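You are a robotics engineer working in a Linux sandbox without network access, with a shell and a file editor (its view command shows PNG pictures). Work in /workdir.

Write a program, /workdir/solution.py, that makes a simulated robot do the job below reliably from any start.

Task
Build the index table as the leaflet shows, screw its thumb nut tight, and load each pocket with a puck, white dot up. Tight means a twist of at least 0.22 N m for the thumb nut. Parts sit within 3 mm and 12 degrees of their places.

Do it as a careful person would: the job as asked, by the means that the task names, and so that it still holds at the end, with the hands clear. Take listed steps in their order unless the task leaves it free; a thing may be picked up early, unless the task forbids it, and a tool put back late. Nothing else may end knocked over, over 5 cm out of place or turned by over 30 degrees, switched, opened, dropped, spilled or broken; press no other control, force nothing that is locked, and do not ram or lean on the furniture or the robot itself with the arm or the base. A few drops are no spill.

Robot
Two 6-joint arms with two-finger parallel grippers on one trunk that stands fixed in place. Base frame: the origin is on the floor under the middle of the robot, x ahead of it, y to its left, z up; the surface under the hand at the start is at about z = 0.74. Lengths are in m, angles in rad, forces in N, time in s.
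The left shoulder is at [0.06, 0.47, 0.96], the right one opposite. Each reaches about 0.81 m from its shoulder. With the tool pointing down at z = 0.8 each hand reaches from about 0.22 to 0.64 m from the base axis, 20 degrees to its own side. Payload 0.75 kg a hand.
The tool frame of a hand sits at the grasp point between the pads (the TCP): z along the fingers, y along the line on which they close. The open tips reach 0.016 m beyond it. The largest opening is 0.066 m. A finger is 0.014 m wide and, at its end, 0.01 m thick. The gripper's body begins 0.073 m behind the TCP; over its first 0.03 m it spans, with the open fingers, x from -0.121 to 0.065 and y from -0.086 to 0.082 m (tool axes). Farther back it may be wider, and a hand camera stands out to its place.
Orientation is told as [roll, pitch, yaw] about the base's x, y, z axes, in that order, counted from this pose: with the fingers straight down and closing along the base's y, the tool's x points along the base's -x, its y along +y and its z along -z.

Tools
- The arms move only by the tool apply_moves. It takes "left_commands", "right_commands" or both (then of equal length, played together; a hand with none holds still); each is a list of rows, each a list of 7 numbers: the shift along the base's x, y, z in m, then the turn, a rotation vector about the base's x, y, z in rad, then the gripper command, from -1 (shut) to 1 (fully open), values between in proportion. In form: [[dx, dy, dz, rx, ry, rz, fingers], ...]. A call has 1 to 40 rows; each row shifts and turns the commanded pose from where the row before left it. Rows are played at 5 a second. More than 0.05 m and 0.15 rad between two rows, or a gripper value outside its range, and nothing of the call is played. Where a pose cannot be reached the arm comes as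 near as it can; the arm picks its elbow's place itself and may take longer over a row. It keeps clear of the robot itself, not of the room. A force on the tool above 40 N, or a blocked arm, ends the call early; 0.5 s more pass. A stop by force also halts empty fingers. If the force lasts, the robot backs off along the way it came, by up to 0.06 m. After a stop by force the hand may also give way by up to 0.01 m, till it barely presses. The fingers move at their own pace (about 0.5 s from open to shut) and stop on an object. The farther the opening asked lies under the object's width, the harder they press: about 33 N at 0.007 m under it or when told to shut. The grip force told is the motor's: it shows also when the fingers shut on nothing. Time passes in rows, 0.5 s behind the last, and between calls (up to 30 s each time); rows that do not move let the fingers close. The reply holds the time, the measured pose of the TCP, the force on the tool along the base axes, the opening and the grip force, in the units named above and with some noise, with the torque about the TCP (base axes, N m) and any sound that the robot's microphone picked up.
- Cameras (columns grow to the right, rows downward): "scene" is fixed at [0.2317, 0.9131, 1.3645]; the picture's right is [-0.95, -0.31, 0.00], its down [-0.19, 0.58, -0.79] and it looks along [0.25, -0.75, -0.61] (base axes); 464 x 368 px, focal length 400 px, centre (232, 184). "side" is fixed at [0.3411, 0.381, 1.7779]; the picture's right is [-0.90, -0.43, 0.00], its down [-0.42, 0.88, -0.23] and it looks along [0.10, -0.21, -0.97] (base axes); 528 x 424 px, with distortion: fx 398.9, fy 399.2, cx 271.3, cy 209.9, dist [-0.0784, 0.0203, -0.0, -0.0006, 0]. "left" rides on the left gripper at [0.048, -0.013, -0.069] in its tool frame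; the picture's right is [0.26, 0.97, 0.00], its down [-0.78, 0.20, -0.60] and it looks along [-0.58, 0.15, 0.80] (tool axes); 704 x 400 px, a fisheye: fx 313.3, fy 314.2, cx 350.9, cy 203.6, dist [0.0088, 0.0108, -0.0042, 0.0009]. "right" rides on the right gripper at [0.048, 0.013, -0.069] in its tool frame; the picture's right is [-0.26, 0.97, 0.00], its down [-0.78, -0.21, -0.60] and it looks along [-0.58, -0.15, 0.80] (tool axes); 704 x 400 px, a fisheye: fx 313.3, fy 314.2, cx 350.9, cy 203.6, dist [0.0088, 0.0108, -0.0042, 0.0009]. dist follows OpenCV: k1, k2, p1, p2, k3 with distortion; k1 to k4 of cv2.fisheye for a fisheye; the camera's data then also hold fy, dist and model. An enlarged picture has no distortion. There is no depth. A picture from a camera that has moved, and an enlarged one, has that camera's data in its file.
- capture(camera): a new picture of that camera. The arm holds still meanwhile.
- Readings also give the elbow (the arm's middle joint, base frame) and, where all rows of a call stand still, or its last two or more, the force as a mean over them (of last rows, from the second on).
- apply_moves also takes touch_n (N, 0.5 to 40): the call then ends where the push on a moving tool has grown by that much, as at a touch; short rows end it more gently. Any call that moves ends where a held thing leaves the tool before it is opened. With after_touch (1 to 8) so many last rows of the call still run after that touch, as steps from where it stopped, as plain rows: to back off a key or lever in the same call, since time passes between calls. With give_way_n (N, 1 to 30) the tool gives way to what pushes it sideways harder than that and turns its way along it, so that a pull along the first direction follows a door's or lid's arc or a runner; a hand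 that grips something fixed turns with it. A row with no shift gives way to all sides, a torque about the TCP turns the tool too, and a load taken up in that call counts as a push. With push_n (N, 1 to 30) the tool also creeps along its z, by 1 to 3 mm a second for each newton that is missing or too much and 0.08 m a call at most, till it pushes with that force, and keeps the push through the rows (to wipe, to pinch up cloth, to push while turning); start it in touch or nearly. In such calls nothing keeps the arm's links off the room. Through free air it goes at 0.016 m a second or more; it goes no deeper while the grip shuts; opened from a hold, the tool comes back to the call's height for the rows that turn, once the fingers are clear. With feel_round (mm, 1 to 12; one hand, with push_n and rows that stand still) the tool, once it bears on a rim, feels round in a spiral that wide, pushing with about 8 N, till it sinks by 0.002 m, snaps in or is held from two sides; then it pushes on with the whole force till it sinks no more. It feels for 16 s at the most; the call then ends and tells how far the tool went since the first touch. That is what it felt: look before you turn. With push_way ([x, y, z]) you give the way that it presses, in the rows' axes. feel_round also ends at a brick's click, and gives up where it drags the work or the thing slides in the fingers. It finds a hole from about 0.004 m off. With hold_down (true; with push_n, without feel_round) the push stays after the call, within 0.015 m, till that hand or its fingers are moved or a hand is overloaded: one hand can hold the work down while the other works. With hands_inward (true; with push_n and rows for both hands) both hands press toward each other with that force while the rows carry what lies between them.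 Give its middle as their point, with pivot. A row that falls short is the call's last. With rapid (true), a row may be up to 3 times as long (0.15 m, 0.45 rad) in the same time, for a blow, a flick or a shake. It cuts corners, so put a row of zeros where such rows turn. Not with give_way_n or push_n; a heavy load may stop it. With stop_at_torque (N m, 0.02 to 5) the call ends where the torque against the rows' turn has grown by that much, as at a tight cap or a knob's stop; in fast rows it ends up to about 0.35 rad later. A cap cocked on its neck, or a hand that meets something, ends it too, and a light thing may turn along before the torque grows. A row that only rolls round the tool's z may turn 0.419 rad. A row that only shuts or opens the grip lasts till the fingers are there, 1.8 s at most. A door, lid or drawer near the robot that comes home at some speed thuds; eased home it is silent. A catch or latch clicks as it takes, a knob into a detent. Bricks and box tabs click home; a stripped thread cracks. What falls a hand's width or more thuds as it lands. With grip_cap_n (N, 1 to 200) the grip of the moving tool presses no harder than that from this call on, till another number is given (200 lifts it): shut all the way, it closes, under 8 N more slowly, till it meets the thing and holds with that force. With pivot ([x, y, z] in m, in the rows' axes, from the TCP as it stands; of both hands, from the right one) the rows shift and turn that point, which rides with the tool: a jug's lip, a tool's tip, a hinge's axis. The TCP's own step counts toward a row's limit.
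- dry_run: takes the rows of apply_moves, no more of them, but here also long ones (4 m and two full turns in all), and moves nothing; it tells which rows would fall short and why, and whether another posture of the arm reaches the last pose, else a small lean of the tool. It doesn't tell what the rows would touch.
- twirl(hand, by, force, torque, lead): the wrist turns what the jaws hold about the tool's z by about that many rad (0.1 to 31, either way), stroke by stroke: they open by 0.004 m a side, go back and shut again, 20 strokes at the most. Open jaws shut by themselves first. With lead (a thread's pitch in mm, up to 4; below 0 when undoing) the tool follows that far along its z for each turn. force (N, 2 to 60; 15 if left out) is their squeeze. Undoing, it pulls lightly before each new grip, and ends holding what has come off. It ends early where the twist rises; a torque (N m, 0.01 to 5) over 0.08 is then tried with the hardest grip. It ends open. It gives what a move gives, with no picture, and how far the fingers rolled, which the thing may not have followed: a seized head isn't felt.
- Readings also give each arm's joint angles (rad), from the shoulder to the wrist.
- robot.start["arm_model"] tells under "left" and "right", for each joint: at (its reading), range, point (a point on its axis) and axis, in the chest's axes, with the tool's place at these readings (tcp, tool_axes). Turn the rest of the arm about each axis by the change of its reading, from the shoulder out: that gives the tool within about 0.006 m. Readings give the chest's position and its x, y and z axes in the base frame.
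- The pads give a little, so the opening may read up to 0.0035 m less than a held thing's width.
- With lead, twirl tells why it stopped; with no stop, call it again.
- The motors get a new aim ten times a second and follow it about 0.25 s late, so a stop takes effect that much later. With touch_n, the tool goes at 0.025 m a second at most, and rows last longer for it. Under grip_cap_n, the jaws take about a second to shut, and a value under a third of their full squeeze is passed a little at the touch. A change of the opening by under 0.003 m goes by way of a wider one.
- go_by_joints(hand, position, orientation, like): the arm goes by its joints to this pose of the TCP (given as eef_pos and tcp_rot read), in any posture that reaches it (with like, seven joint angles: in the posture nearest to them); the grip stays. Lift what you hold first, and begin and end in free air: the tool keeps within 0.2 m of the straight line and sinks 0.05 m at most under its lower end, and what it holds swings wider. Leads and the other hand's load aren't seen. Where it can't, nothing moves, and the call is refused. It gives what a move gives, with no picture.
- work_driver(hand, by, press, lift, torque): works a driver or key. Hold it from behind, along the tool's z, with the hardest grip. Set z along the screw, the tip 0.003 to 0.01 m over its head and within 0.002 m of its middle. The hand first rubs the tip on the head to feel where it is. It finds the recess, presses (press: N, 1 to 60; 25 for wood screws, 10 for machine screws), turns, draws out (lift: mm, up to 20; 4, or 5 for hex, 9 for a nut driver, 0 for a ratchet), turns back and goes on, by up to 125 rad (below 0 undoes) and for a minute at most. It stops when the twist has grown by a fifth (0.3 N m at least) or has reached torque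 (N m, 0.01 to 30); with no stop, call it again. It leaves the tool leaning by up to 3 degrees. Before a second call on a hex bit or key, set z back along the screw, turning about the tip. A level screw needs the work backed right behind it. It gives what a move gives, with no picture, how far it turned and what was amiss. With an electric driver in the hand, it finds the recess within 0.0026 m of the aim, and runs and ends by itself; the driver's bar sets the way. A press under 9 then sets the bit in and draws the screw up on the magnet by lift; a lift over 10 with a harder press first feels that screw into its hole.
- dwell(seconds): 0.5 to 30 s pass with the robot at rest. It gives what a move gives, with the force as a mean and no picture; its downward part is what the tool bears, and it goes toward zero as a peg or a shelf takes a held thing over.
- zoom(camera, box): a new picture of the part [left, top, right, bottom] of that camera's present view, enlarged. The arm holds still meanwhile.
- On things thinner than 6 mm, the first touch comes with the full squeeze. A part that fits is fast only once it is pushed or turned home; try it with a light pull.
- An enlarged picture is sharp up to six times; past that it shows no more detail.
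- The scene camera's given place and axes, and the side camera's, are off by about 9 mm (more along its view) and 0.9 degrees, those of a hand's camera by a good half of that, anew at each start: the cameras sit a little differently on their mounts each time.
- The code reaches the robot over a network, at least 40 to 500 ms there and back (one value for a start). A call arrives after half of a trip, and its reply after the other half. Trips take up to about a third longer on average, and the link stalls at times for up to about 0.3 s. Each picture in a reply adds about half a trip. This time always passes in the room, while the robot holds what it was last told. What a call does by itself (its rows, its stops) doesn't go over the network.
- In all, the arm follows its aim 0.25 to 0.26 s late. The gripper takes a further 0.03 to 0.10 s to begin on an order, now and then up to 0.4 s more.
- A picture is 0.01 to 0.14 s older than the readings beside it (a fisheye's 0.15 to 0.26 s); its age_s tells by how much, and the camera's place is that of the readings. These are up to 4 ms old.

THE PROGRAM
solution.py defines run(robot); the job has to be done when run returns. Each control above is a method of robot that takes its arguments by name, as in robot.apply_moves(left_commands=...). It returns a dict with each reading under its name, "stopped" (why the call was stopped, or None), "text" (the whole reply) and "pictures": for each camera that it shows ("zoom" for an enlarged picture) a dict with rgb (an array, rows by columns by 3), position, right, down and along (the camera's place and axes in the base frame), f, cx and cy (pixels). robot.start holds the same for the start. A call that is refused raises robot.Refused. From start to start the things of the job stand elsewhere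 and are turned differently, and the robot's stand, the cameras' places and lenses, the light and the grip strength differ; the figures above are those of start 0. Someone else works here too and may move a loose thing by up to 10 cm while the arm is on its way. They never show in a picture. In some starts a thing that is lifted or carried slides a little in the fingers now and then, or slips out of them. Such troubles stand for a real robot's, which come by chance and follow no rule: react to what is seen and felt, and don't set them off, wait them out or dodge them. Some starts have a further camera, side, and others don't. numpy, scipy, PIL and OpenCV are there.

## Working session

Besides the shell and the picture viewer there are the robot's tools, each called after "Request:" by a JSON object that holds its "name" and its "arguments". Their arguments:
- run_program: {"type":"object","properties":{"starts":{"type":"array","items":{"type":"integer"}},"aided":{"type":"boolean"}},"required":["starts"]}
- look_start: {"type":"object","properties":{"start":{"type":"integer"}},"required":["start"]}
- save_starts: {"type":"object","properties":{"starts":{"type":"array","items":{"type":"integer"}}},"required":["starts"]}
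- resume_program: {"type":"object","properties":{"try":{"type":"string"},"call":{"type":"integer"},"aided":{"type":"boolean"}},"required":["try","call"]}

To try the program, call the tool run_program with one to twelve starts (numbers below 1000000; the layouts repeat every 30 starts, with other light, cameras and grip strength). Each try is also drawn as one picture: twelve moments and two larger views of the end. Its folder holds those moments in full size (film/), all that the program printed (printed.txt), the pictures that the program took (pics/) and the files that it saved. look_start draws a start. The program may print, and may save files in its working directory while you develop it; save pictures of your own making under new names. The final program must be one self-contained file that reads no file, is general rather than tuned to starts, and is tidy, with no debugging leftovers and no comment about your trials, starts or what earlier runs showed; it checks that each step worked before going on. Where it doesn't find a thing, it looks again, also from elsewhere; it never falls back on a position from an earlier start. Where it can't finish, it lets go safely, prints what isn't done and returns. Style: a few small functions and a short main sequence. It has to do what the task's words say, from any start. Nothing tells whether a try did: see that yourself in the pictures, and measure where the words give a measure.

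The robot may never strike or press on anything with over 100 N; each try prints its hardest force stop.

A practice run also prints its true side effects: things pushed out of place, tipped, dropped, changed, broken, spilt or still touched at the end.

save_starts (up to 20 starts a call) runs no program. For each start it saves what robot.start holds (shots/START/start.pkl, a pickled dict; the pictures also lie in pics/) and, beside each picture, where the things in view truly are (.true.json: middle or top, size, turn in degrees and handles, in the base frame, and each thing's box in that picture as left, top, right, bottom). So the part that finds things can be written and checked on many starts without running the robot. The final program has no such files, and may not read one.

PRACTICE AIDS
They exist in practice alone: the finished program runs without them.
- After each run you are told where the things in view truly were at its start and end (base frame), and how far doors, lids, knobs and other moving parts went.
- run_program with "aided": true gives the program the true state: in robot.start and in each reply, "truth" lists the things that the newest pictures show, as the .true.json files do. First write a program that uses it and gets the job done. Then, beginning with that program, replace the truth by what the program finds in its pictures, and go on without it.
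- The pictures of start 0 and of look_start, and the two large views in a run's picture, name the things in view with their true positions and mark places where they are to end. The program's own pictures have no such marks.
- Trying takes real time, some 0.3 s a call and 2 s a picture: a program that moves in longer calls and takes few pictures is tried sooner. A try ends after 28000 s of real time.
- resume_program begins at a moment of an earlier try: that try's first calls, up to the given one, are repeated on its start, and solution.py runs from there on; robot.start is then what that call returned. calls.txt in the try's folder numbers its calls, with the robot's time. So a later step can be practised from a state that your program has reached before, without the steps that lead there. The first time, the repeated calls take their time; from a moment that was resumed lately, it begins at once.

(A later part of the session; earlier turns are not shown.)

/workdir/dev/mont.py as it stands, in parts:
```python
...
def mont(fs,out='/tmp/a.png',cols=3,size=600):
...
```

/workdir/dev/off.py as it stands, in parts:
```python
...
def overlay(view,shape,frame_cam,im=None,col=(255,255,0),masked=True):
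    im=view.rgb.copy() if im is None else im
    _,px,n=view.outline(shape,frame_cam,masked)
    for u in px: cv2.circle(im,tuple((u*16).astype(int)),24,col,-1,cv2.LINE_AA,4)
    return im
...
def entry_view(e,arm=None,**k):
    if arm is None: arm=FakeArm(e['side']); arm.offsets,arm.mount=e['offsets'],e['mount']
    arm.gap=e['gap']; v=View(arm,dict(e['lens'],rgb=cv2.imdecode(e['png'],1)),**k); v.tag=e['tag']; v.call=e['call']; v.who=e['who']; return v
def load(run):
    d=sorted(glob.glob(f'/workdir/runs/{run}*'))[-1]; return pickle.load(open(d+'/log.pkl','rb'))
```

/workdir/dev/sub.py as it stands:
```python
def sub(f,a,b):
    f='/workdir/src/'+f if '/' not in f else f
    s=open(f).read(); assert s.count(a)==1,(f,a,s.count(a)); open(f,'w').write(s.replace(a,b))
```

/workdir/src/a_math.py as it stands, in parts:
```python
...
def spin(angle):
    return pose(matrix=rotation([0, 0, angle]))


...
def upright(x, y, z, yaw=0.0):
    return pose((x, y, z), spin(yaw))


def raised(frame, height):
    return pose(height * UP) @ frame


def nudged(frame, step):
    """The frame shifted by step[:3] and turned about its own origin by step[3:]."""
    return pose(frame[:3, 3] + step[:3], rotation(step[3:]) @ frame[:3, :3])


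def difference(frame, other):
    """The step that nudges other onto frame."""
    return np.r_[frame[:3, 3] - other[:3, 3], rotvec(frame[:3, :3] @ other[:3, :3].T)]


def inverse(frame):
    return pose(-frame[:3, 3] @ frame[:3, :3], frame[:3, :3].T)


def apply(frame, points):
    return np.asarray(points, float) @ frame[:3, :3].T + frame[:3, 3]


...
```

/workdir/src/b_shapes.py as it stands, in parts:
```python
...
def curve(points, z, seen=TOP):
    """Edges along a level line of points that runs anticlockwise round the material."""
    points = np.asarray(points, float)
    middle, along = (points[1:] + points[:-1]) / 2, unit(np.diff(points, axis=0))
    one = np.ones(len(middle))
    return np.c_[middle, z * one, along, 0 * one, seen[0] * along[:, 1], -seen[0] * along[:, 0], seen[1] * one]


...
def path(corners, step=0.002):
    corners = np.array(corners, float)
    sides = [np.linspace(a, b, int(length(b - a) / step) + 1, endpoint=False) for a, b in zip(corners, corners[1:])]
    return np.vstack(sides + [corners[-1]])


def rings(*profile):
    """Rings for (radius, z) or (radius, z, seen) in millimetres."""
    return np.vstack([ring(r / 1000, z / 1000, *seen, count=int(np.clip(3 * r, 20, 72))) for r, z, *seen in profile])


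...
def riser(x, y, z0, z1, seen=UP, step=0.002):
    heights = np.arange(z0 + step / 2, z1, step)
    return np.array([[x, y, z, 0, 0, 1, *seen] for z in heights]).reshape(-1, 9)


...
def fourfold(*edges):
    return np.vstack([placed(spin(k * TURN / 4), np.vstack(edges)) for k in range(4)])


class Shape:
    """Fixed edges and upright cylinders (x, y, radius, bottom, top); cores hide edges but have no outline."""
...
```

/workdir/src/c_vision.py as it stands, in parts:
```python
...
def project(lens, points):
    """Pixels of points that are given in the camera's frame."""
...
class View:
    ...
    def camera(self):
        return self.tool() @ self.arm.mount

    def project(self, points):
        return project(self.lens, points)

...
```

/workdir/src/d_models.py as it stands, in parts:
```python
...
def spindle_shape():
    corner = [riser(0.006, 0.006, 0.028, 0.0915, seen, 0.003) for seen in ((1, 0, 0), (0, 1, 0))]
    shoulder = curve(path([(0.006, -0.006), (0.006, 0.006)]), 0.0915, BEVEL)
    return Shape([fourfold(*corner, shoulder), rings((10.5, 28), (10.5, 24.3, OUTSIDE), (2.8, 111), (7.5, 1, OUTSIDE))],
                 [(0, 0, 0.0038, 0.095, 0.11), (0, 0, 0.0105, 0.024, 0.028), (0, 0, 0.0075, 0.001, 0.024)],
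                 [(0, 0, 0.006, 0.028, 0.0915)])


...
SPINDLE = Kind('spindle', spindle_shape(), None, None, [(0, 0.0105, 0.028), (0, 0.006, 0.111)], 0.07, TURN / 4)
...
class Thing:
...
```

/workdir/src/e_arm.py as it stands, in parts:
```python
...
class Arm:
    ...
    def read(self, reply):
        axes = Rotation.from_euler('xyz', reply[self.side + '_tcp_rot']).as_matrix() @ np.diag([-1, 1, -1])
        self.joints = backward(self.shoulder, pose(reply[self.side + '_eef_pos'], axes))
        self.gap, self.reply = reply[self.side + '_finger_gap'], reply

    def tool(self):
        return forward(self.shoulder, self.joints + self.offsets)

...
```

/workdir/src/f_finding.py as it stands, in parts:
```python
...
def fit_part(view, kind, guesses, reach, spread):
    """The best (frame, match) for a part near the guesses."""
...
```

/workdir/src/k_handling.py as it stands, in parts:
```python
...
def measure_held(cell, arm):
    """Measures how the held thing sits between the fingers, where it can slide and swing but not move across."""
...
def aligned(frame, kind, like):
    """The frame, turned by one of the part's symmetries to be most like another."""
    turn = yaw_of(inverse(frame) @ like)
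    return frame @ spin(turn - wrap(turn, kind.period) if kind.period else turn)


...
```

```bash
cd /workdir; cat dev/mont.py; cat > /tmp/a.py <<'E'
exec(open('/workdir/dev/off.py').read())
LOG,S=load('016')
for i,e in enumerate(LOG): print(i,e['call'],e['side'],e['who'],e['held'],round(e['gap'],4),e['lens']['f'] )
E
python3 /tmp/a.py | head -70; head -70 runs/016_start6/notes.txt
```

```text
import sys,glob
from PIL import Image, ImageDraw
def mont(fs,out='/tmp/a.png',cols=3,size=600):
    ims=[Image.open(f).convert('RGB') if isinstance(f,str) else Image.fromarray(f) for f in fs]
    rows=(len(ims)+cols-1)//cols
    W=Image.new('RGB',(cols*size,rows*size))
    for k,i in enumerate(ims):
        s=size/max(i.size); i=i.resize((int(i.size[0]*s),int(i.size[1]*s)),Image.LANCZOS)
        ImageDraw.Draw(i).text((3,3),fs[k].split('/')[-1] if isinstance(fs[k],str) else str(k),fill=(255,255,0))
        W.paste(i,(size*(k%cols),size*(k//cols)))
    W.save(out)
if __name__=='__main__': mont(sys.argv[4:],sys.argv[1],int(sys.argv[2]),int(sys.argv[3]))
0 98 left ['zoom_on', 'measure', 'approach'] None 0.0471 1370.2
1 104 left ['zoom_on', 'measure_held', 'pick_up'] ball bearing 0.0337 903.0
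2 107 left ['zoom_on', 'measure_held', 'pass_gate'] ball bearing 0.034 904.6
3 118 left ['zoom_on', 'measure', 'put_down'] None 0.0467 1408.1
4 121 left ['zoom_on', 'measure', 'approach'] None 0.0239 656.8
5 128 left ['zoom_on', 'measure_held', 'pick_up'] spindle 0.0115 423.6
6 131 left ['zoom_on', 'measure_held', 'pass_gate'] spindle 0.0115 421.1
7 147 left ['zoom_on', 'measure_held', 'sink'] spindle 0.0114 422.5
8 150 left ['zoom_on', 'measure_held', 'pass_gate'] spindle 0.0114 420.2
9 162 left ['zoom_on', 'measure_held', 'sink'] spindle 0.0114 418.0
10 164 left ['zoom_on', 'measure_held', 'pass_gate'] spindle 0.0114 418.7
11 181 left ['zoom_on', 'measure_held', 'sink'] spindle 0.0114 420.2
12 184 left ['zoom_on', 'measure_held', 'pass_gate'] spindle 0.0114 418.0
13 197 left ['zoom_on', 'measure_held', 'sink'] spindle 0.0114 418.0
14 200 left ['zoom_on', 'measure_held', 'pass_gate'] spindle 0.0114 418.0
15 230 left ['zoom_on', 'measure', 'put_down'] None 0.0243 633.8
16 234 left ['zoom_on', 'measure', 'approach'] None 0.0243 676.3
17 242 left ['zoom_on', 'measure_held', 'pick_up'] spindle 0.0112 444.5
18 245 left ['zoom_on', 'measure_held', 'pass_gate'] spindle 0.0112 434.6
19 273 left ['zoom_on', 'measure_held', 'sink'] spindle 0.0111 441.0
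20 278 left ['zoom_on', 'measure', 'put_down'] None 0.0244 703.1
21 281 left ['zoom_on', 'measure', 'approach'] None 0.0244 667.4
22 290 left ['zoom_on', 'measure_held', 'pick_up'] spindle 0.0115 442.7
23 293 left ['zoom_on', 'measure_held', 'pass_gate'] spindle 0.0115 444.3
24 311 left ['zoom_on', 'measure_held', 'sink'] spindle 0.0115 444.3
25 314 left ['zoom_on', 'measure_held', 'pass_gate'] spindle 0.0115 447.4
26 336 left ['zoom_on', 'measure', 'put_down'] None 0.0244 703.5
27 340 left ['zoom_on', 'measure', 'approach'] None 0.0244 670.3
28 348 left ['zoom_on', 'measure_held', 'pick_up'] spindle 0.0114 440.0
29 352 left ['zoom_on', 'measure_held', 'pass_gate'] spindle 0.0114 441.0
30 366 left ['zoom_on', 'measure_held', 'sink'] spindle 0.0113 436.5
31 369 left ['zoom_on', 'measure_held', 'pass_gate'] spindle 0.0113 439.6
32 381 left ['zoom_on', 'measure_held', 'sink'] spindle 0.0113 442.7
33 384 left ['zoom_on', 'measure_held', 'pass_gate'] spindle 0.0113 444.4
34 397 left ['zoom_on', 'measure_held', 'sink'] spindle 0.0113 442.7
35 399 left ['zoom_on', 'measure_held', 'pass_gate'] spindle 0.0113 444.4
36 420 left ['zoom_on', 'measure', 'put_down'] None 0.0244 694.2
37 424 left ['zoom_on', 'measure', 'approach'] None 0.0244 664.6
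38 433 left ['zoom_on', 'measure_held', 'pick_up'] spindle 0.011 441.6
39 436 left ['zoom_on', 'measure_held', 'pass_gate'] spindle 0.0109 434.8
40 452 left ['zoom_on', 'measure_held', 'sink'] spindle 0.0109 433.1
41 456 left ['zoom_on', 'measure', 'put_down'] None 0.0242 687.2
42 460 left ['zoom_on', 'measure', 'approach'] None 0.0242 676.0
43 467 left ['zoom_on', 'measure_held', 'pick_up'] spindle 0.0114 441.4
44 471 left ['zoom_on', 'measure_held', 'pass_gate'] spindle 0.0114 434.8
45 497 left ['zoom_on', 'measure', 'put_down'] None 0.0242 706.3
46 500 left ['zoom_on', 'measure', 'approach'] None 0.0242 675.7
47 507 left ['zoom_on', 'measure_held', 'pick_up'] spindle 0.0113 441.4
48 511 left ['zoom_on', 'measure_held', 'pass_gate'] spindle 0.0113 439.6
49 524 left ['zoom_on', 'measure_held', 'sink'] spindle 0.0113 447.6
50 526 left ['zoom_on', 'measure_held', 'pass_gate'] spindle 0.0113 447.6
51 541 left ['zoom_on', 'measure_held', 'sink'] spindle 0.0113 447.6
52 544 left ['zoom_on', 'measure_held', 'pass_gate'] spindle 0.0113 447.6
53 560 left ['zoom_on', 'measure_held', 'sink'] spindle 0.0113 445.9
54 562 left ['zoom_on', 'measure_held', 'pass_gate'] spindle 0.0113 447.6
55 588 left ['zoom_on', 'measure', 'put_down'] None 0.0243 697.0
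56 592 left ['zoom_on', 'measure', 'approach'] None 0.0243 673.1
57 599 left ['zoom_on', 'measure_held', 'pick_up'] spindle 0.0114 441.6
58 602 left ['zoom_on', 'measure_held', 'pass_gate'] spindle 0.0113 402.3
59 619 left ['zoom_on', 'measure_held', 'sink'] spindle 0.0113 437.4
60 621 left ['zoom_on', 'measure_held', 'pass_gate'] spindle 0.0113 438.9
61 646 left ['zoom_on', 'measure_held', 'sink'] spindle 0.0113 436.0
62 651 left ['zoom_on', 'measure', 'put_down'] None 0.024 690.2
63 654 left ['zoom_on', 'measure', 'approach'] None 0.024 676.3
64 663 left ['zoom_on', 'measure_held', 'pick_up'] spindle 0.0114 435.2
65 666 left ['zoom_on', 'measure_held', 'pass_gate'] spindle 0.0114 428.6
66 687 left ['zoom_on', 'measure_held', 'sink'] spindle 0.0113 433.1
67 692 left ['zoom_on', 'measure', 'put_down'] None 0.0243 693.6
[94] plan ball bearing left cost 0.46 0.46 lean 0.0 [0.4581 0.3114 0.7700]
[98] measure ball bearing 0.78 [-3.3 0.8 -2.4 -0.3 -0.0 -0.0]
[101] pick ball bearing [0.4 -0.4 0.5 -3.5 -7.3 1.1]
[104] held ball bearing [0.83 0.83 0.83 0.83] [0.3 0.4 0.3 3.3 -0.3 -0.1] gap 0.0337
[107] held ball bearing [0.77 0.77 0.77 0.77] [-0.1 0.3 -0.1 -8.8 11.4 27.7] gap 0.034
[111] settled [-0.6 -0.3 1.7 -0.1 -2.2 0.2]
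[112]   sink 0.0 [-0.2 0.4 2.1 -0.2 2.2 2.5] [3.30 -1.50 -1.00]
[113]   sink 0 [-0.5 0.9 -0.6 1.4 3.7 2.4] [-3.90 0.30 5.20]
[118] measure ball bearing 0.75 [-0.2 0.7 0.1 1.9 1.0 0.0]
[118] == checkpoint ball bearing real 60 s sim 284 s
[118] plan spindle left cost 2.06 2.06 lean 0.5 [0.4581 0.3114 0.7570]
[121] measure spindle 0.74 [-2.2 0.4 -0.9 9.9 -13.5 22.4]
[124] pick spindle [0.0 0.4 0.6 -2.7 0.2 2.4]
[128] held spindle [0.61 0.61 0.61 0.61] [-1.6 0.6 -1.5 6.6 0.6 109.5] gap 0.0115
[131] held spindle [0.67 0.67 0.67 0.67] [-0.7 0.6 -0.3 4.7 12.0 24.8] gap 0.0115
[138] settled [0.7 -0.1 0.3 2.4 -2.2 1.2]
[139]   sink 0.0 [0.7 1.5 6.4 2.3 0.0 4.1] [1.80 -0.30 -1.70]
[140]   sink 0 [2.8 -0.5 5.7 -5.1 -10.5 1.8] [1.20 -0.90 0.50]
[141]   sink 1.5 [2.8 -0.5 5.5 -5.1 -10.5 1.8] [-3.40 0.70 5.80]
[142]   sink 3.0 [3.2 -0.8 5.4 -4.4 -9.7 36.2] [2.10 1.10 9.60]
[143]   sink 4.5 [3.8 -0.9 5.2 -8.5 -11.1 -23.6] [-3.10 0.00 13.60]
[144]   sink 6.0 [3.3 -0.9 5.3 -5.1 -12.1 33.2] [0.00 -0.50 14.10]
[147] held spindle [0.69 0.69 0.69 0.69] [-0.2 0.9 0.1 8.4 1.2 -6.2] gap 0.0114
[150] held spindle [0.69 0.69 0.69 0.69] [0.2 0.8 0.2 8.0 -11.9 -18.8] gap 0.0114
[152] settled [-0.1 -0.5 0.1 -5.5 0.2 5.0]
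[153]   sink 0.0 [2.3 -0.4 7.8 1.4 -10.1 -3.9] [2.90 0.30 -1.10]
[154]   sink 0 [2.8 -1.5 6.0 -1.2 -9.6 -5.0] [0.30 -0.60 -1.10]
[155]   sink 0 [4.1 -1.7 6.0 -4.9 -13.1 -0.6] [-1.40 -0.20 1.00]
[156]   sink 1.5 [4.3 -1.5 5.9 -1.9 -14.3 0.9] [0.10 0.30 6.10]
[157]   sink 3.0 [4.5 -1.6 5.9 -5.2 -10.7 32.9] [0.40 -0.60 6.20]
[158]   sink 4.5 [4.9 -1.5 5.6 -4.9 -15.8 -22.1] [-0.90 -0.10 11.50]
[159]   sink 6.0 [4.5 -1.5 5.7 -3.4 -16.7 27.2] [1.40 0.20 14.40]
[162] held spindle [0.70 0.69 0.70 0.70] [-0.2 0.5 -0.1 4.0 5.0 17.8] gap 0.0114
[164] held spindle [0.67 0.67 0.67 0.67] [-0.1 0.6 0.0 6.4 6.1 -25.2] gap 0.0114
[171] settled [-0.5 -0.0 -0.8 2.6 0.6 -4.4]
[172]   sink 0.0 [1.2 0.3 8.7 -0.1 -6.1 0.6] [0.20 -1.20 -0.30]
[173]   sink 0 [2.4 -0.3 6.6 -2.4 -9.7 -0.6] [2.10 0.10 -0.20]
[174]   sink 0 [3.4 -0.3 5.9 -4.3 -12.0 -0.1] [-1.20 -0.10 0.40]
[175]   sink 0 [4.1 -0.4 5.8 -5.1 -14.6 4.8] [1.30 0.00 2.20]
[176]   sink 1.5 [4.4 -0.3 5.9 -3.2 -17.5 2.7] [0.00 -0.20 3.50]
[177]   sink 3.0 [4.8 -0.7 5.6 -6.0 -14.7 35.2] [2.70 0.20 5.10]
[178]   sink 4.5 [4.9 -0.6 5.5 -7.3 -13.5 -21.1] [-2.10 -0.20 10.60]
[179]   sink 6.0 [5.0 -0.5 5.7 -3.7 -16.2 31.7] [1.70 -1.10 13.60]
[181] held spindle [0.69 0.69 0.69 0.69] [-0.0 0.7 0.1 7.4 -5.5 2.0] gap 0.0114
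[184] held spindle [0.69 0.69 0.69 0.69] [-0.2 0.8 -0.1 6.6 3.6 14.5] gap 0.0114
[187] settled [-0.1 -0.6 -0.0 -2.9 4.5 0.7]
[188]   sink 0.0 [1.2 0.0 8.7 1.2 -5.6 1.2] [-1.60 -0.20 -2.20]
[189]   sink 0 [0.2 0.0 6.1 1.2 -5.4 -2.0] [-3.00 0.40 -0.80]
[190]   sink 0 [3.0 -1.0 5.7 -4.6 -11.3 5.9] [0.60 -0.10 0.90]
[191]   sink 1.5 [3.1 -0.9 5.7 -4.6 -11.2 5.9] [-2.60 1.20 4.90]
[192]   sink 3.0 [3.8 -1.4 5.6 -4.2 -11.5 33.8] [-0.50 1.50 8.40]
[193]   sink 4.5 [4.4 -1.5 5.7 -7.7 -8.6 -21.9] [0.90 0.00 12.70]
[194]   sink 6.0 [4.3 -1.4 5.7 -7.6 -11.6 34.8] [2.00 -0.10 14.70]
[197] held spindle [0.69 0.69 0.69 0.69] [-0.6 0.6 -0.0 3.9 10.2 3.3] gap 0.0114
[200] held spindle [0.70 0.70 0.70 0.70] [0.1 0.6 0.3 5.5 -8.6 -4.1] gap 0.0114
[204] settled [-0.7 0.2 -0.1 -0.4 6.6 3.6]
[205]   sink 0.0 [1.5 0.6 8.6 4.2 -7.3 -1.2] [-0.50 0.10 -3.40]
[206]   sink 0 [1.3 -0.2 8.1 0.8 -7.3 -5.2] [-3.50 0.40 -0.90]
[207]   sink 1.5 [-1.6 0.5 4.4 6.8 1.7 -7.7] [-1.20 0.50 -2.20]
[208]   sink 0.0 [1.0 -0.8 4.7 2.5 -6.2 -7.3] [-2.10 -0.10 0.70]
[209]   sink 1.5 [0.5 -0.8 4.0 2.5 -6.1 -7.4] [-0.80 0.70 3.20]
[210]   sink 0.0 [0.4 -1.1 2.7 1.8 -3.5 -0.9] [-2.10 0.60 -2.10]
[211]   sink 0 [0.5 -0.9 1.9 0.3 -6.4 -6.0] [-0.50 0.10 -0.80]
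[212]   sink 0 [0.2 0.2 0.1 4.4 -3.8 -4.0] [-1.60 0.50 -1.10]
[215]   sink 0.0 [1.3 -1.1 8.9 3.6 -6.2 -3.5] [-2.00 -0.30 -2.60]
[216]   sink 0 [1.4 -1.3 7.9 1.1 -7.7 -5.5] [-0.40 0.00 -1.80]
[217]   sink 0 [1.4 -1.7 7.6 1.6 -8.4 -8.1] [-2.50 -0.50 -1.40]
[218]   sink 1.5 [0.4 -0.6 5.5 0.8 -1.7 -1.5] [-0.50 -0.10 -1.60]
[219]   sink 0.0 [0.6 -0.8 4.3 1.7 -3.1 -3.6] [-3.10 0.00 -1.80]
[220]   sink 0 [0.5 -0.6 3.4 2.6 -4.6 -1.7] [-2.40 0.30 -1.30]
```

```bash
cd /workdir; cat > /tmp/a.py <<'E'
exec(open('/workdir/dev/sub.py').read())
sub('d_models.py','''    corner = [riser(0.006, 0.006, 0.028, 0.0915, seen, 0.003) for seen in ((1, 0, 0), (0, 1, 0))]
    shoulder = curve(path([(0.006, -0.006), (0.006, 0.006)]), 0.0915, BEVEL)
    return Shape([fourfold(*corner, shoulder), rings((10.5, 28), (10.5, 24.3, OUTSIDE), (2.8, 111), (7.5, 1, OUTSIDE))],
                 [(0, 0, 0.0038, 0.095, 0.11), (0, 0, 0.0105, 0.024, 0.028), (0, 0, 0.0075, 0.001, 0.024)],
                 [(0, 0, 0.006, 0.028, 0.0915)])''','''    corner = [riser(0.006, 0.006, 0.028, 0.0895, seen, 0.003) for seen in ((1, 0, 0), (0, 1, 0))]
    flat = [curve(path([(0.006, -0.006), (0.006, 0.006)]), z, OUTSIDE) for z in (0.028, 0.0895)]
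    return Shape([fourfold(*corner, *flat), rings((10.3, 27.8), (10.5, 24.3, OUTSIDE), (2.9, 111), (7.5, 1, OUTSIDE))],
                 [(0, 0, 0.0039, 0.094, 0.11), (0, 0, 0.0105, 0.024, 0.028), (0, 0, 0.0075, 0.001, 0.024)],
                 [(0, 0, 0.006, 0.028, 0.0895)])''')
E
python3 /tmp/a.py
cat > /tmp/b.py <<'E'
exec(open('/workdir/dev/off.py').read())
LOG,S=load('016'); ims=[]
seat=S['base']@upright(0,0,.017,TURN/8)
for i in (4,15,16,20,21,26,27,36,37,41,42,45,46,55,62):
    e=LOG[i]; v=entry_view(e)
    f=[t[1] for t in e['things'] if t[0]=='spindle'][0]
    if i>4: f=aligned(seat,SPINDLE,f)
    g=[raised(f,z)@spin(y) for z in (-.004,0,.004) for y in (-.1,0,.1)]
    found,m=fit_part(v,SPINDLE,g,.015,[0.01, 0.01, 0.004, 0.04, 0.04, 0.2])
    print(i,round(m,2),(difference(found,f)*1e3).round(1))
    if i in (4,15,16,20): 
        im=overlay(v,SPINDLE.shape,inverse(v.camera())@found); ims.append(im)
for i in (5,6,17,22):
    e=LOG[i]; v=entry_view(e)
    class C: pass
    c=C(); c.held=Thing(SPINDLE,None); c.hold=e['hold']; a=v.arm; a.opening=0; a.tool=v.tool
    zoom_on=lambda *k: v
    note=lambda *k: print(*k)
    measure_held(c,a)
    ims.append(overlay(v,SPINDLE.shape,inverse(a.mount)@c.hold))
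mont(ims,'/tmp/a.png',4,500)
E
python3 /tmp/b.py
```

```text
4 0.71 [ -2.3   0.4  -0.6   8.6 -16.2  30.1]
15 0.54 [-6.3  5.1  4.7 19.8 23.8 20.3]
16 0.72 [   0.8   -0.8    1.    -4.1   -8.  -110.5]
20 0.68 [   0.4   -0.6    1.6   -1.7   -4.3 -169.5]
21 0.69 [   0.6   -0.4    2.4   -4.3   -9.  -164.8]
26 0.71 [  0.6  -0.6   2.6  -2.9  -7.3 -58.5]
27 0.72 [  1.1  -0.7   1.8  -4.7  -9.1 -96.6]
36 0.72 [ -0.5  -0.2   1.6  -1.7  -3.2 -67.9]
37 0.72 [   0.4   -0.5    2.4   -3.9  -11.4 -111.1]
41 0.68 [   0.4   -0.1    5.8   -5.   -16.7 -141.2]
42 0.68 [   0.5   -0.6    2.6   -4.5   -8.8 -283.2]
45 0.7 [  0.4  -0.5   2.1  -3.4  -7.1 -94.5]
46 0.71 [   0.7   -0.6    2.4   -4.9  -10.  -121.3]
55 0.7 [  0.5  -0.6   2.2  -2.3  -6.  -63.1]
62 0.67 [   0.4   -0.5    2.6   -3.4   -7.9 -181.3]
held spindle [np.float64(0.53), np.float64(0.53), np.float64(0.53), np.float64(0.53)] [ -1.6045   0.5774  -3.1243   2.3456  57.1934 294.9163] gap 0.0115
held spindle [np.float64(0.65), np.float64(0.66), np.float64(0.66), np.float64(0.47)] [-0.6516  0.541  -0.133   2.5264  1.5688 13.2181] gap 0.0115
held spindle [np.float64(0.63), np.float64(0.58), np.float64(0.59), np.float64(0.59)] [ -1.7748   0.2693  -1.7076   2.1817  -5.6739 135.2391] gap 0.0112
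held spindle [np.float64(0.67), np.float64(0.61), np.float64(0.61), np.float64(0.57)] [ -0.4189   0.6564  -1.1418   5.8476 -16.5396 146.1239] gap 0.0115
```

View /tmp/a.png

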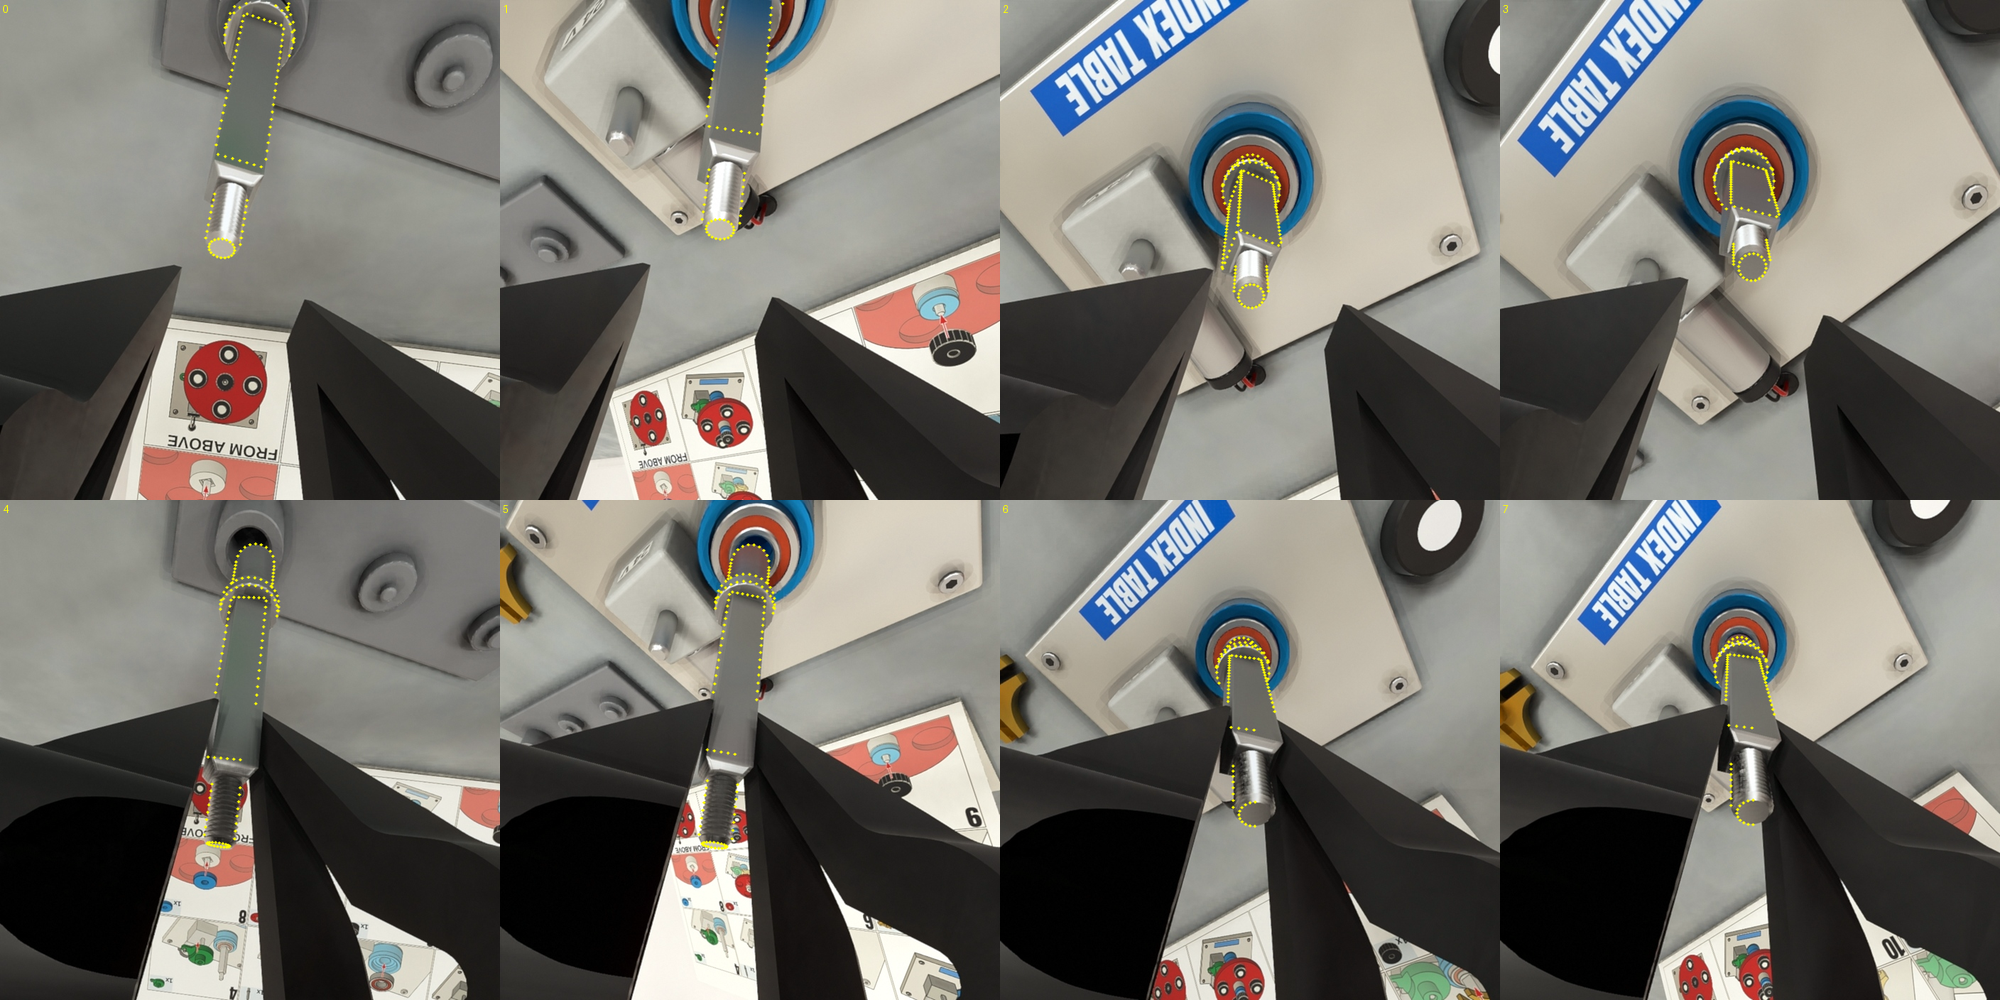

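```bash
cd /workdir; cat > /tmp/b.py <<'E'
exec(open('/workdir/dev/off.py').read())
LOG,S=load('016'); ims=[]
seat=S['base']@upright(0,0,.017,TURN/8)
for i,z,r in ((4,.098,.022),(15,.098,.022),(16,.098,.022),(20,.098,.022),(4,.03,.022),(16,.03,.022),(6,.02,.025),(6,.098,.02)):
    e=LOG[i]; v=entry_view(e)
    f=[t[1] for t in e['things'] if t[0]=='spindle'][0]
    if i>4: f=aligned(seat,SPINDLE,f)
    if e['held']: f=v.tool()@e['hold']
    p=apply(inverse(v.camera())@f,z*UP); c=v.project(p); h=int(r*v.focus[0]/p[2])
    im=cv2.getRectSubPix(v.rgb,(2*h,2*h),tuple(c)); ims.append(im); print(i,v.rgb.shape,c,h)
mont(ims,'/tmp/a.png',4,500)
E
python3 /tmp/b.py; python3 - <<'E'
import json,glob
for f in glob.glob('/workdir/shots/6/pics/*scene*.true.json')+glob.glob('/workdir/shots/6/*scene*.true.json'):
    for t in json.load(open(f)) if isinstance(json.load(open(f)),list) else json.load(open(f))['things']:
        print({k:v for k,v in t.items() if k!='box'})
E
```

```text
4 (704, 704, 3) [320.8559 311.3871] 129
15 (704, 704, 3) [317.4061 261.7787] 134
16 (704, 704, 3) [354.8981 379.7968] 125
20 (704, 704, 3) [353.654  344.0546] 133
4 (704, 704, 3) [358.7998  79.1257] 102
16 (704, 704, 3) [354.2001 269.2155] 86
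6 (704, 704, 3) [344.9262 138.2517] 96
6 (704, 704, 3) [308.2034 414.4312] 111
{'name': 'ball bearing', 'centre': [0.598, 0.287, 0.745], 'size': [0.035, 0.035, 0.011], 'yaw': 69.0, 'tilt': 0, 'foot_top_z': [0.74, 0.751]}
{'name': 'spindle', 'centre': [0.492, -0.002, 0.803], 'size': [0.021, 0.02, 0.111], 'yaw': -94.0, 'tilt': 0, 'foot_top_z': [0.748, 0.859]}
{'name': 'geneva cross', 'centre': [0.379, 0.16, 0.751], 'size': [0.07, 0.07, 0.022], 'yaw': -101.0, 'tilt': 0, 'foot_top_z': [0.74, 0.762]}
{'name': 'drive crank', 'centre': [0.394, -0.01, 0.753], 'size': [0.068, 0.051, 0.027], 'yaw': -52.0, 'tilt': 0, 'foot_top_z': [0.74, 0.767]}
{'name': 'spacer sleeve', 'centre': [0.263, 0.179, 0.748], 'size': [0.028, 0.028, 0.016], 'yaw': -127.0, 'tilt': 0, 'foot_top_z': [0.74, 0.756]}
{'name': 'index disc', 'centre': [0.444, 0.625, 0.754], 'size': [0.167, 0.167, 0.028], 'yaw': 174.0, 'tilt': 0, 'foot_top_z': [0.74, 0.768]}
{'name': 'clamp washer', 'centre': [0.278, 0.01, 0.744], 'size': [0.034, 0.034, 0.008], 'yaw': -109.0, 'tilt': 0, 'foot_top_z': [0.74, 0.748]}
{'name': 'work puck', 'centre': [0.339, 0.493, 0.749], 'size': [0.038, 0.037, 0.019], 'yaw': 22.0, 'tilt': 0, 'foot_top_z': [0.74, 0.759]}
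{'name': 'work puck', 'centre': [0.465, 0.416, 0.749], 'size': [0.038, 0.037, 0.019], 'yaw': 6.0, 'tilt': 0, 'foot_top_z': [0.74, 0.759]}
{'name': 'work puck', 'centre': [0.344, 0.316, 0.749], 'size': [0.038, 0.037, 0.019], 'yaw': 118.0, 'tilt': 0, 'foot_top_z': [0.74, 0.759]}
{'name': 'work puck', 'centre': [0.275, 0.375, 0.749], 'size': [0.038, 0.037, 0.019], 'yaw': -58.0, 'tilt': 0, 'foot_top_z': [0.74, 0.759]}
{'name': 'thumb nut', 'centre': [0.3, 0.242, 0.75], 'size': [0.036, 0.036, 0.02], 'yaw': -38.0, 'tilt': 0, 'foot_top_z': [0.74, 0.76]}
{'name': 'peg board', 'centre': [0.497, 0.066, 0.754], 'size': [0.2, 0.07, 0.028], 'yaw': -94.0, 'tilt': 0, 'foot_top_z': [0.74, 0.768]}
```

View /tmp/a.png

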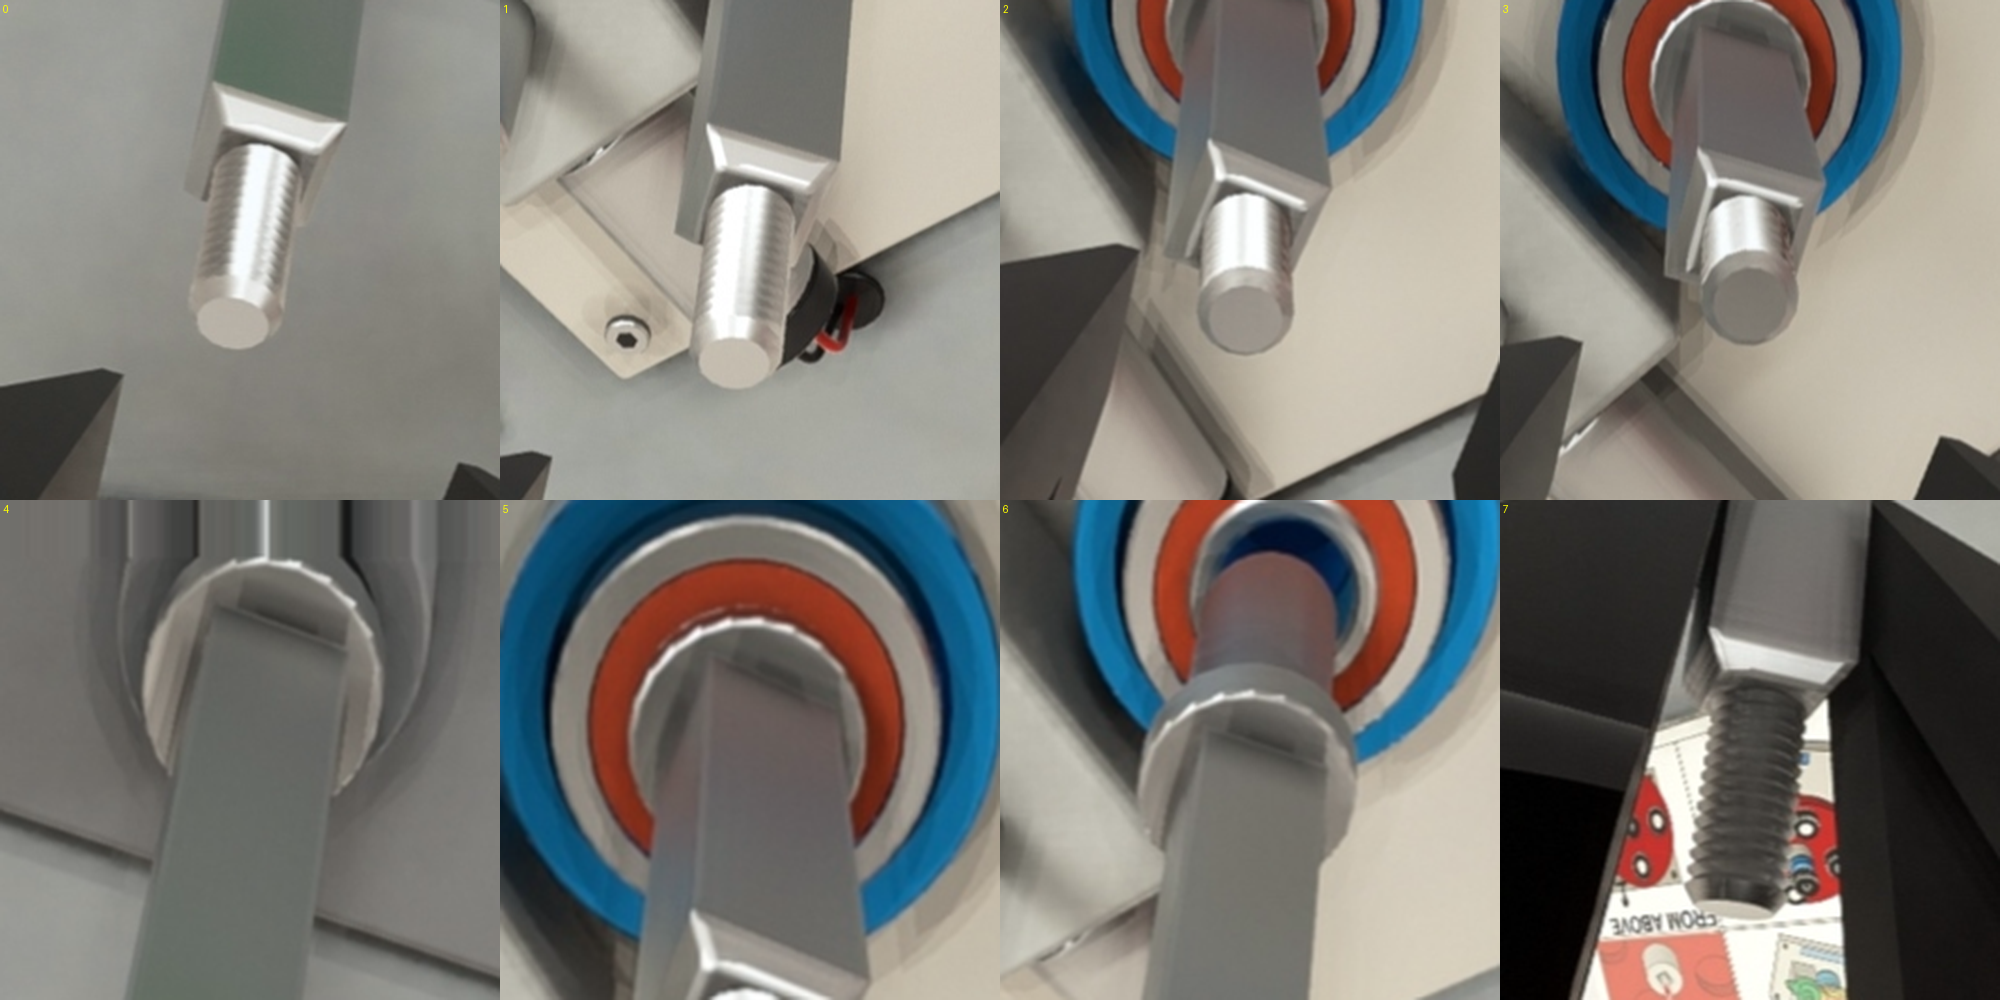

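```bash
cd /workdir; cat > /tmp/b.py <<'E'
exec(open('/workdir/dev/off.py').read())
LOG,S=load('016')
seat=S['base']@upright(0,0,.0165,TURN/8)
obs={4:[((320.86,311.39),129,dict(sFL=(214,82),sFR=(347,122),sBL=(184,190),sBR=(305,227),tFL=(221,121),tFR=(330,148),tip=(233,323))),((358.8,79.13),102,dict(bFL=(215,106),bFR=(347,148)))],
15:[((317.41,261.78),134,dict(sFL=(207,124),sFR=(339,160),sBL=(175,234),tFL=(218,168),tFR=(318,193),tip=(234,363)))],
16:[((354.9,379.8),125,dict(sFL=(209,139),sFR=(330,186),sBL=(165,255),sBR=(293,303),tFL=(216,178),tFR=(306,206),tip=(245,320))),((354.2,269.2),86,dict(bFL=(211,153),bFR=(340,208)))],
6:[((308.2,414.43),111,dict(sFL=(210,126),sFR=(358,161),tFL=(220,165),tFR=(331,191),tip=(236,410))),((344.93,138.25),96,dict(bFL=(203,228),bFR=(329,270)))]}
V={};F={}
for i in obs:
    e=LOG[i]; v=V[i]=entry_view(e); f=[t[1] for t in e['things'] if t[0]=='spindle'][0]
    if i>4: f=seat
    if e['held']: f=v.tool()@e['hold']
    # turn so that +x faces the camera
    eye=(inverse(f)@v.camera())[:3,3]; f=f@spin(round(np.arctan2(eye[1],eye[0])/(TURN/4))*TURN/4); F[i]=f
def res(x,show=False):
    zs,zt,ht,zb=x[:4]; r=[(zb-.028)/.0005]
    for n,i in enumerate(obs):
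        d=x[4+6*n:10+6*n]; f=nudged(F[i],d); r+=list(d/([.002]*3+[.02,.02,.2]))
        for c,h,pts in obs[i]:
            for k,p in pts.items():
                p=np.array(c)+(np.array(p)-249.5)*2*h/500
                if k=='tip': P=(0,0,.111)
                else:
                    hh,z={'s':(.006,zs),'t':(ht,zt),'b':(.006,zb)}[k[0]]
                    P=(hh*(1 if k[1]=='F' else -1),hh*(1 if k[2]=='L' else -1),z)
                q=V[i].project(apply(inverse(V[i].camera())@f,P)); r+=list((q-p)/1.0)
                if show: print(i,k,(q-p).round(1))
        if show: print(i,(d*1e3).round(1))
    return r
s=least_squares(res,np.r_[.0915,.094,.0047,.028,np.zeros(24)],x_scale=1e-3); res(s.x,True); print(s.x[:4]*1e3,s.cost)
E
python3 /tmp/b.py
```

```text
4 sFL [-0.5 -0.9]
4 sFR [ 0.9 -0.3]
4 sBL [-0.   0.2]
4 sBR [ 1.6 -0.3]
4 tFL [ 0.7 -0.1]
4 tFR [-3.4  1.5]
4 tip [ 0.9 -0.1]
4 bFL [-0.7 -1.2]
4 bFR [0.6 1.2]
4 [ -1.5   0.3  -1.8   6.  -12.9   8.2]
15 sFL [0.3 0.5]
15 sFR [0.5 0.9]
15 sBL [0.5 0.4]
15 tFL [-0.4 -1.7]
15 tFR [-1.3 -0.6]
15 tip [0.4 0.6]
15 [   0.5   -0.3   -0.3    4.2    2.5 -108.2]
16 sFL [-1.1  1.2]
16 sFR [ 0.7 -0.1]
16 sBL [0.7 2.7]
16 sBR [-3.9 -1.5]
16 tFL [ 0.3 -2.3]
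16 tFR [2.3 0.1]
16 tip [0.4 0.1]
16 bFL [0.2 0.8]
16 bFR [ 0.2 -1. ]
16 [  1.    0.1  -1.1   8.8  -1.3 -71.8]
6 sFL [ 0.  -0.4]
6 sFR [ 0.2 -0.6]
6 tFL [0.3 0.9]
6 tFR [0.  0.4]
6 tip [-0.5 -0.1]
6 bFL [0.6 0.3]
6 bFR [-0.7 -0.5]
6 [   0.7   -0.2   -0.2   -5.1   -3.9 -118.5]
[91.4065 93.9229  4.4723 28.0918] 39.331519527411125
```

```bash
cd /workdir; cat > /tmp/b.py <<'E'
exec(open('/workdir/dev/off.py').read())
LOG,S=load('016')
seat=S['base']@upright(0,0,.0165,TURN/8)
def shp(tip=2.9,outer=4.0,zo=109.5,col=10.4,top=True,base=True,thread=3.9):
    corner = [riser(0.006, 0.006, 0.028, 0.0915, seen, 0.003) for seen in ((1, 0, 0), (0, 1, 0))]
    flats = [curve(path([(0.006, -0.006), (0.006, 0.006)],.0012), 0.0915, (1,.6))]
    if base: flats+= [curve(path([(0.006, -0.006), (0.006, 0.006)]), 0.028, OUTSIDE)]
    if top: flats+=[curve(path([(0.0045, -0.0045), (0.0045, 0.0045)],.0012), 0.094, OUTSIDE)]
    r=[(col, 28), (10.5, 24.3, OUTSIDE), (tip, 111), (7.5, 1, OUTSIDE)]+([(outer,zo,(1,1.3))] if outer else [])
    return Shape([fourfold(*corner, *flats), rings(*r)],
                 [(0, 0, thread/1000, 0.094, 0.1095), (0, 0, 0.0105, 0.024, 0.028), (0, 0, 0.0075, 0.001, 0.024)],
                 [(0, 0, 0.006, 0.028, 0.0915)])
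ids=(4,15,16,20,21,26,27,36,37,41,42,45,46,55,62)
V={i:entry_view(LOG[i]) for i in ids}
for o in (dict(),dict(tip=3.0),dict(tip=3.0,outer=0),dict(tip=3.0,top=False),dict(tip=3.0,base=False),dict(tip=3.0,col=10.5),dict(tip=3.0,col=10.1),dict(tip=3.1,zo=109)):
  SPINDLE.shape=shp(**o); R=[]
  for i in ids:
    e=LOG[i]; v=V[i]
    f=[t[1] for t in e['things'] if t[0]=='spindle'][0]
    if i>4: f=aligned(seat,SPINDLE,f)
    g=[raised(f,z)@spin(y) for z in (-.004,0,.004) for y in (-.1,0,.1)]
    found,m=fit_part(v,SPINDLE,g,.015,[0.01, 0.01, 0.004, 0.04, 0.04, 0.2])
    R.append([m,*difference(found,f)*1e3])
  R=np.array(R); print(o,'match',R[:,0].mean().round(3),'\n z',R[:,3].round(1),'\n yaw',R[:,6].round(0))
E
python3 /tmp/b.py
```

```text
{} match 0.712 
 z [-1.2  2.5  1.5  1.8  1.1  2.2  1.4  1.5  2.1  1.8  1.9  1.9  1.3  0.9  0.9] 
 yaw [  22.  -59. -117. -205. -196.  -90.  -98. -109. -107. -276. -283. -123. -129.  -94. -224.]
{'tip': 3.0} match 0.713 
 z [-1.4  1.5  0.6  1.8  1.2  2.1  1.3  1.3  1.1  2.3  2.2  1.9  1.3  1.1  1. ] 
 yaw [  21.  -92. -119. -203. -196.  -87.  -97. -111. -110. -273. -287. -125. -130.  -93. -226.]
{'tip': 3.0, 'outer': 0} match 0.705 
 z [-1.6  1.   1.7  2.6  1.3  3.1  1.9  2.7  2.3  2.   2.3  2.4  2.5  3.2  1.2] 
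 yaw [  18. -113. -117. -202. -197.  -91.  -98. -109. -111. -275. -289. -123. -125. -105. -225.]
{'tip': 3.0, 'top': False} match 0.716 
 z [-1.   3.7  1.2  1.   1.3  1.7  1.2  1.1  1.5  1.6  1.3  1.5  1.7  0.9  0.7] 
 yaw [  25.  -20. -116. -206. -198.  -87.  -95. -110. -108. -280. -290. -127. -127.  -92. -226.]
{'tip': 3.0, 'base': False} match 0.712 
 z [-1.4  1.5  1.4  1.8  1.2  2.1  1.4  1.6  2.1  1.4  1.8  1.9  1.9  1.9  1. ] 
 yaw [  20.  -92. -117. -204. -195.  -88.  -92. -109. -105. -275. -303. -123. -123. -101. -223.]
{'tip': 3.0, 'col': 10.5} match 0.706 
 z [-1.6  2.6  1.3  2.4  1.2  2.1  1.4  1.5  2.1  1.4  1.3  2.4  1.3  1.2  0.9] 
 yaw [  20.  -44. -117. -204. -195.  -90.  -94. -109. -106. -273. -292. -124. -130.  -95. -226.]
{'tip': 3.0, 'col': 10.1} match 0.706 
 z [-1.2  4.6  1.5  1.3  1.5  2.4  1.3  1.5  2.1  1.8  1.2  2.   2.   1.4  1.1] 
 yaw [   7.   -3. -117. -206. -195.  -89.  -96. -111. -108. -279. -284. -124. -124.  -99. -229.]
{'tip': 3.1, 'zo': 109} match 0.71 
 z [-1.8  0.7  2.1  2.   1.3  2.5  1.4  2.1  2.   2.4  3.   2.5  1.9  1.5  1.1] 
 yaw [  19. -119. -117. -202. -207.  -90.  -99. -111. -113. -275. -281. -126. -130.  -96. -225.]
```

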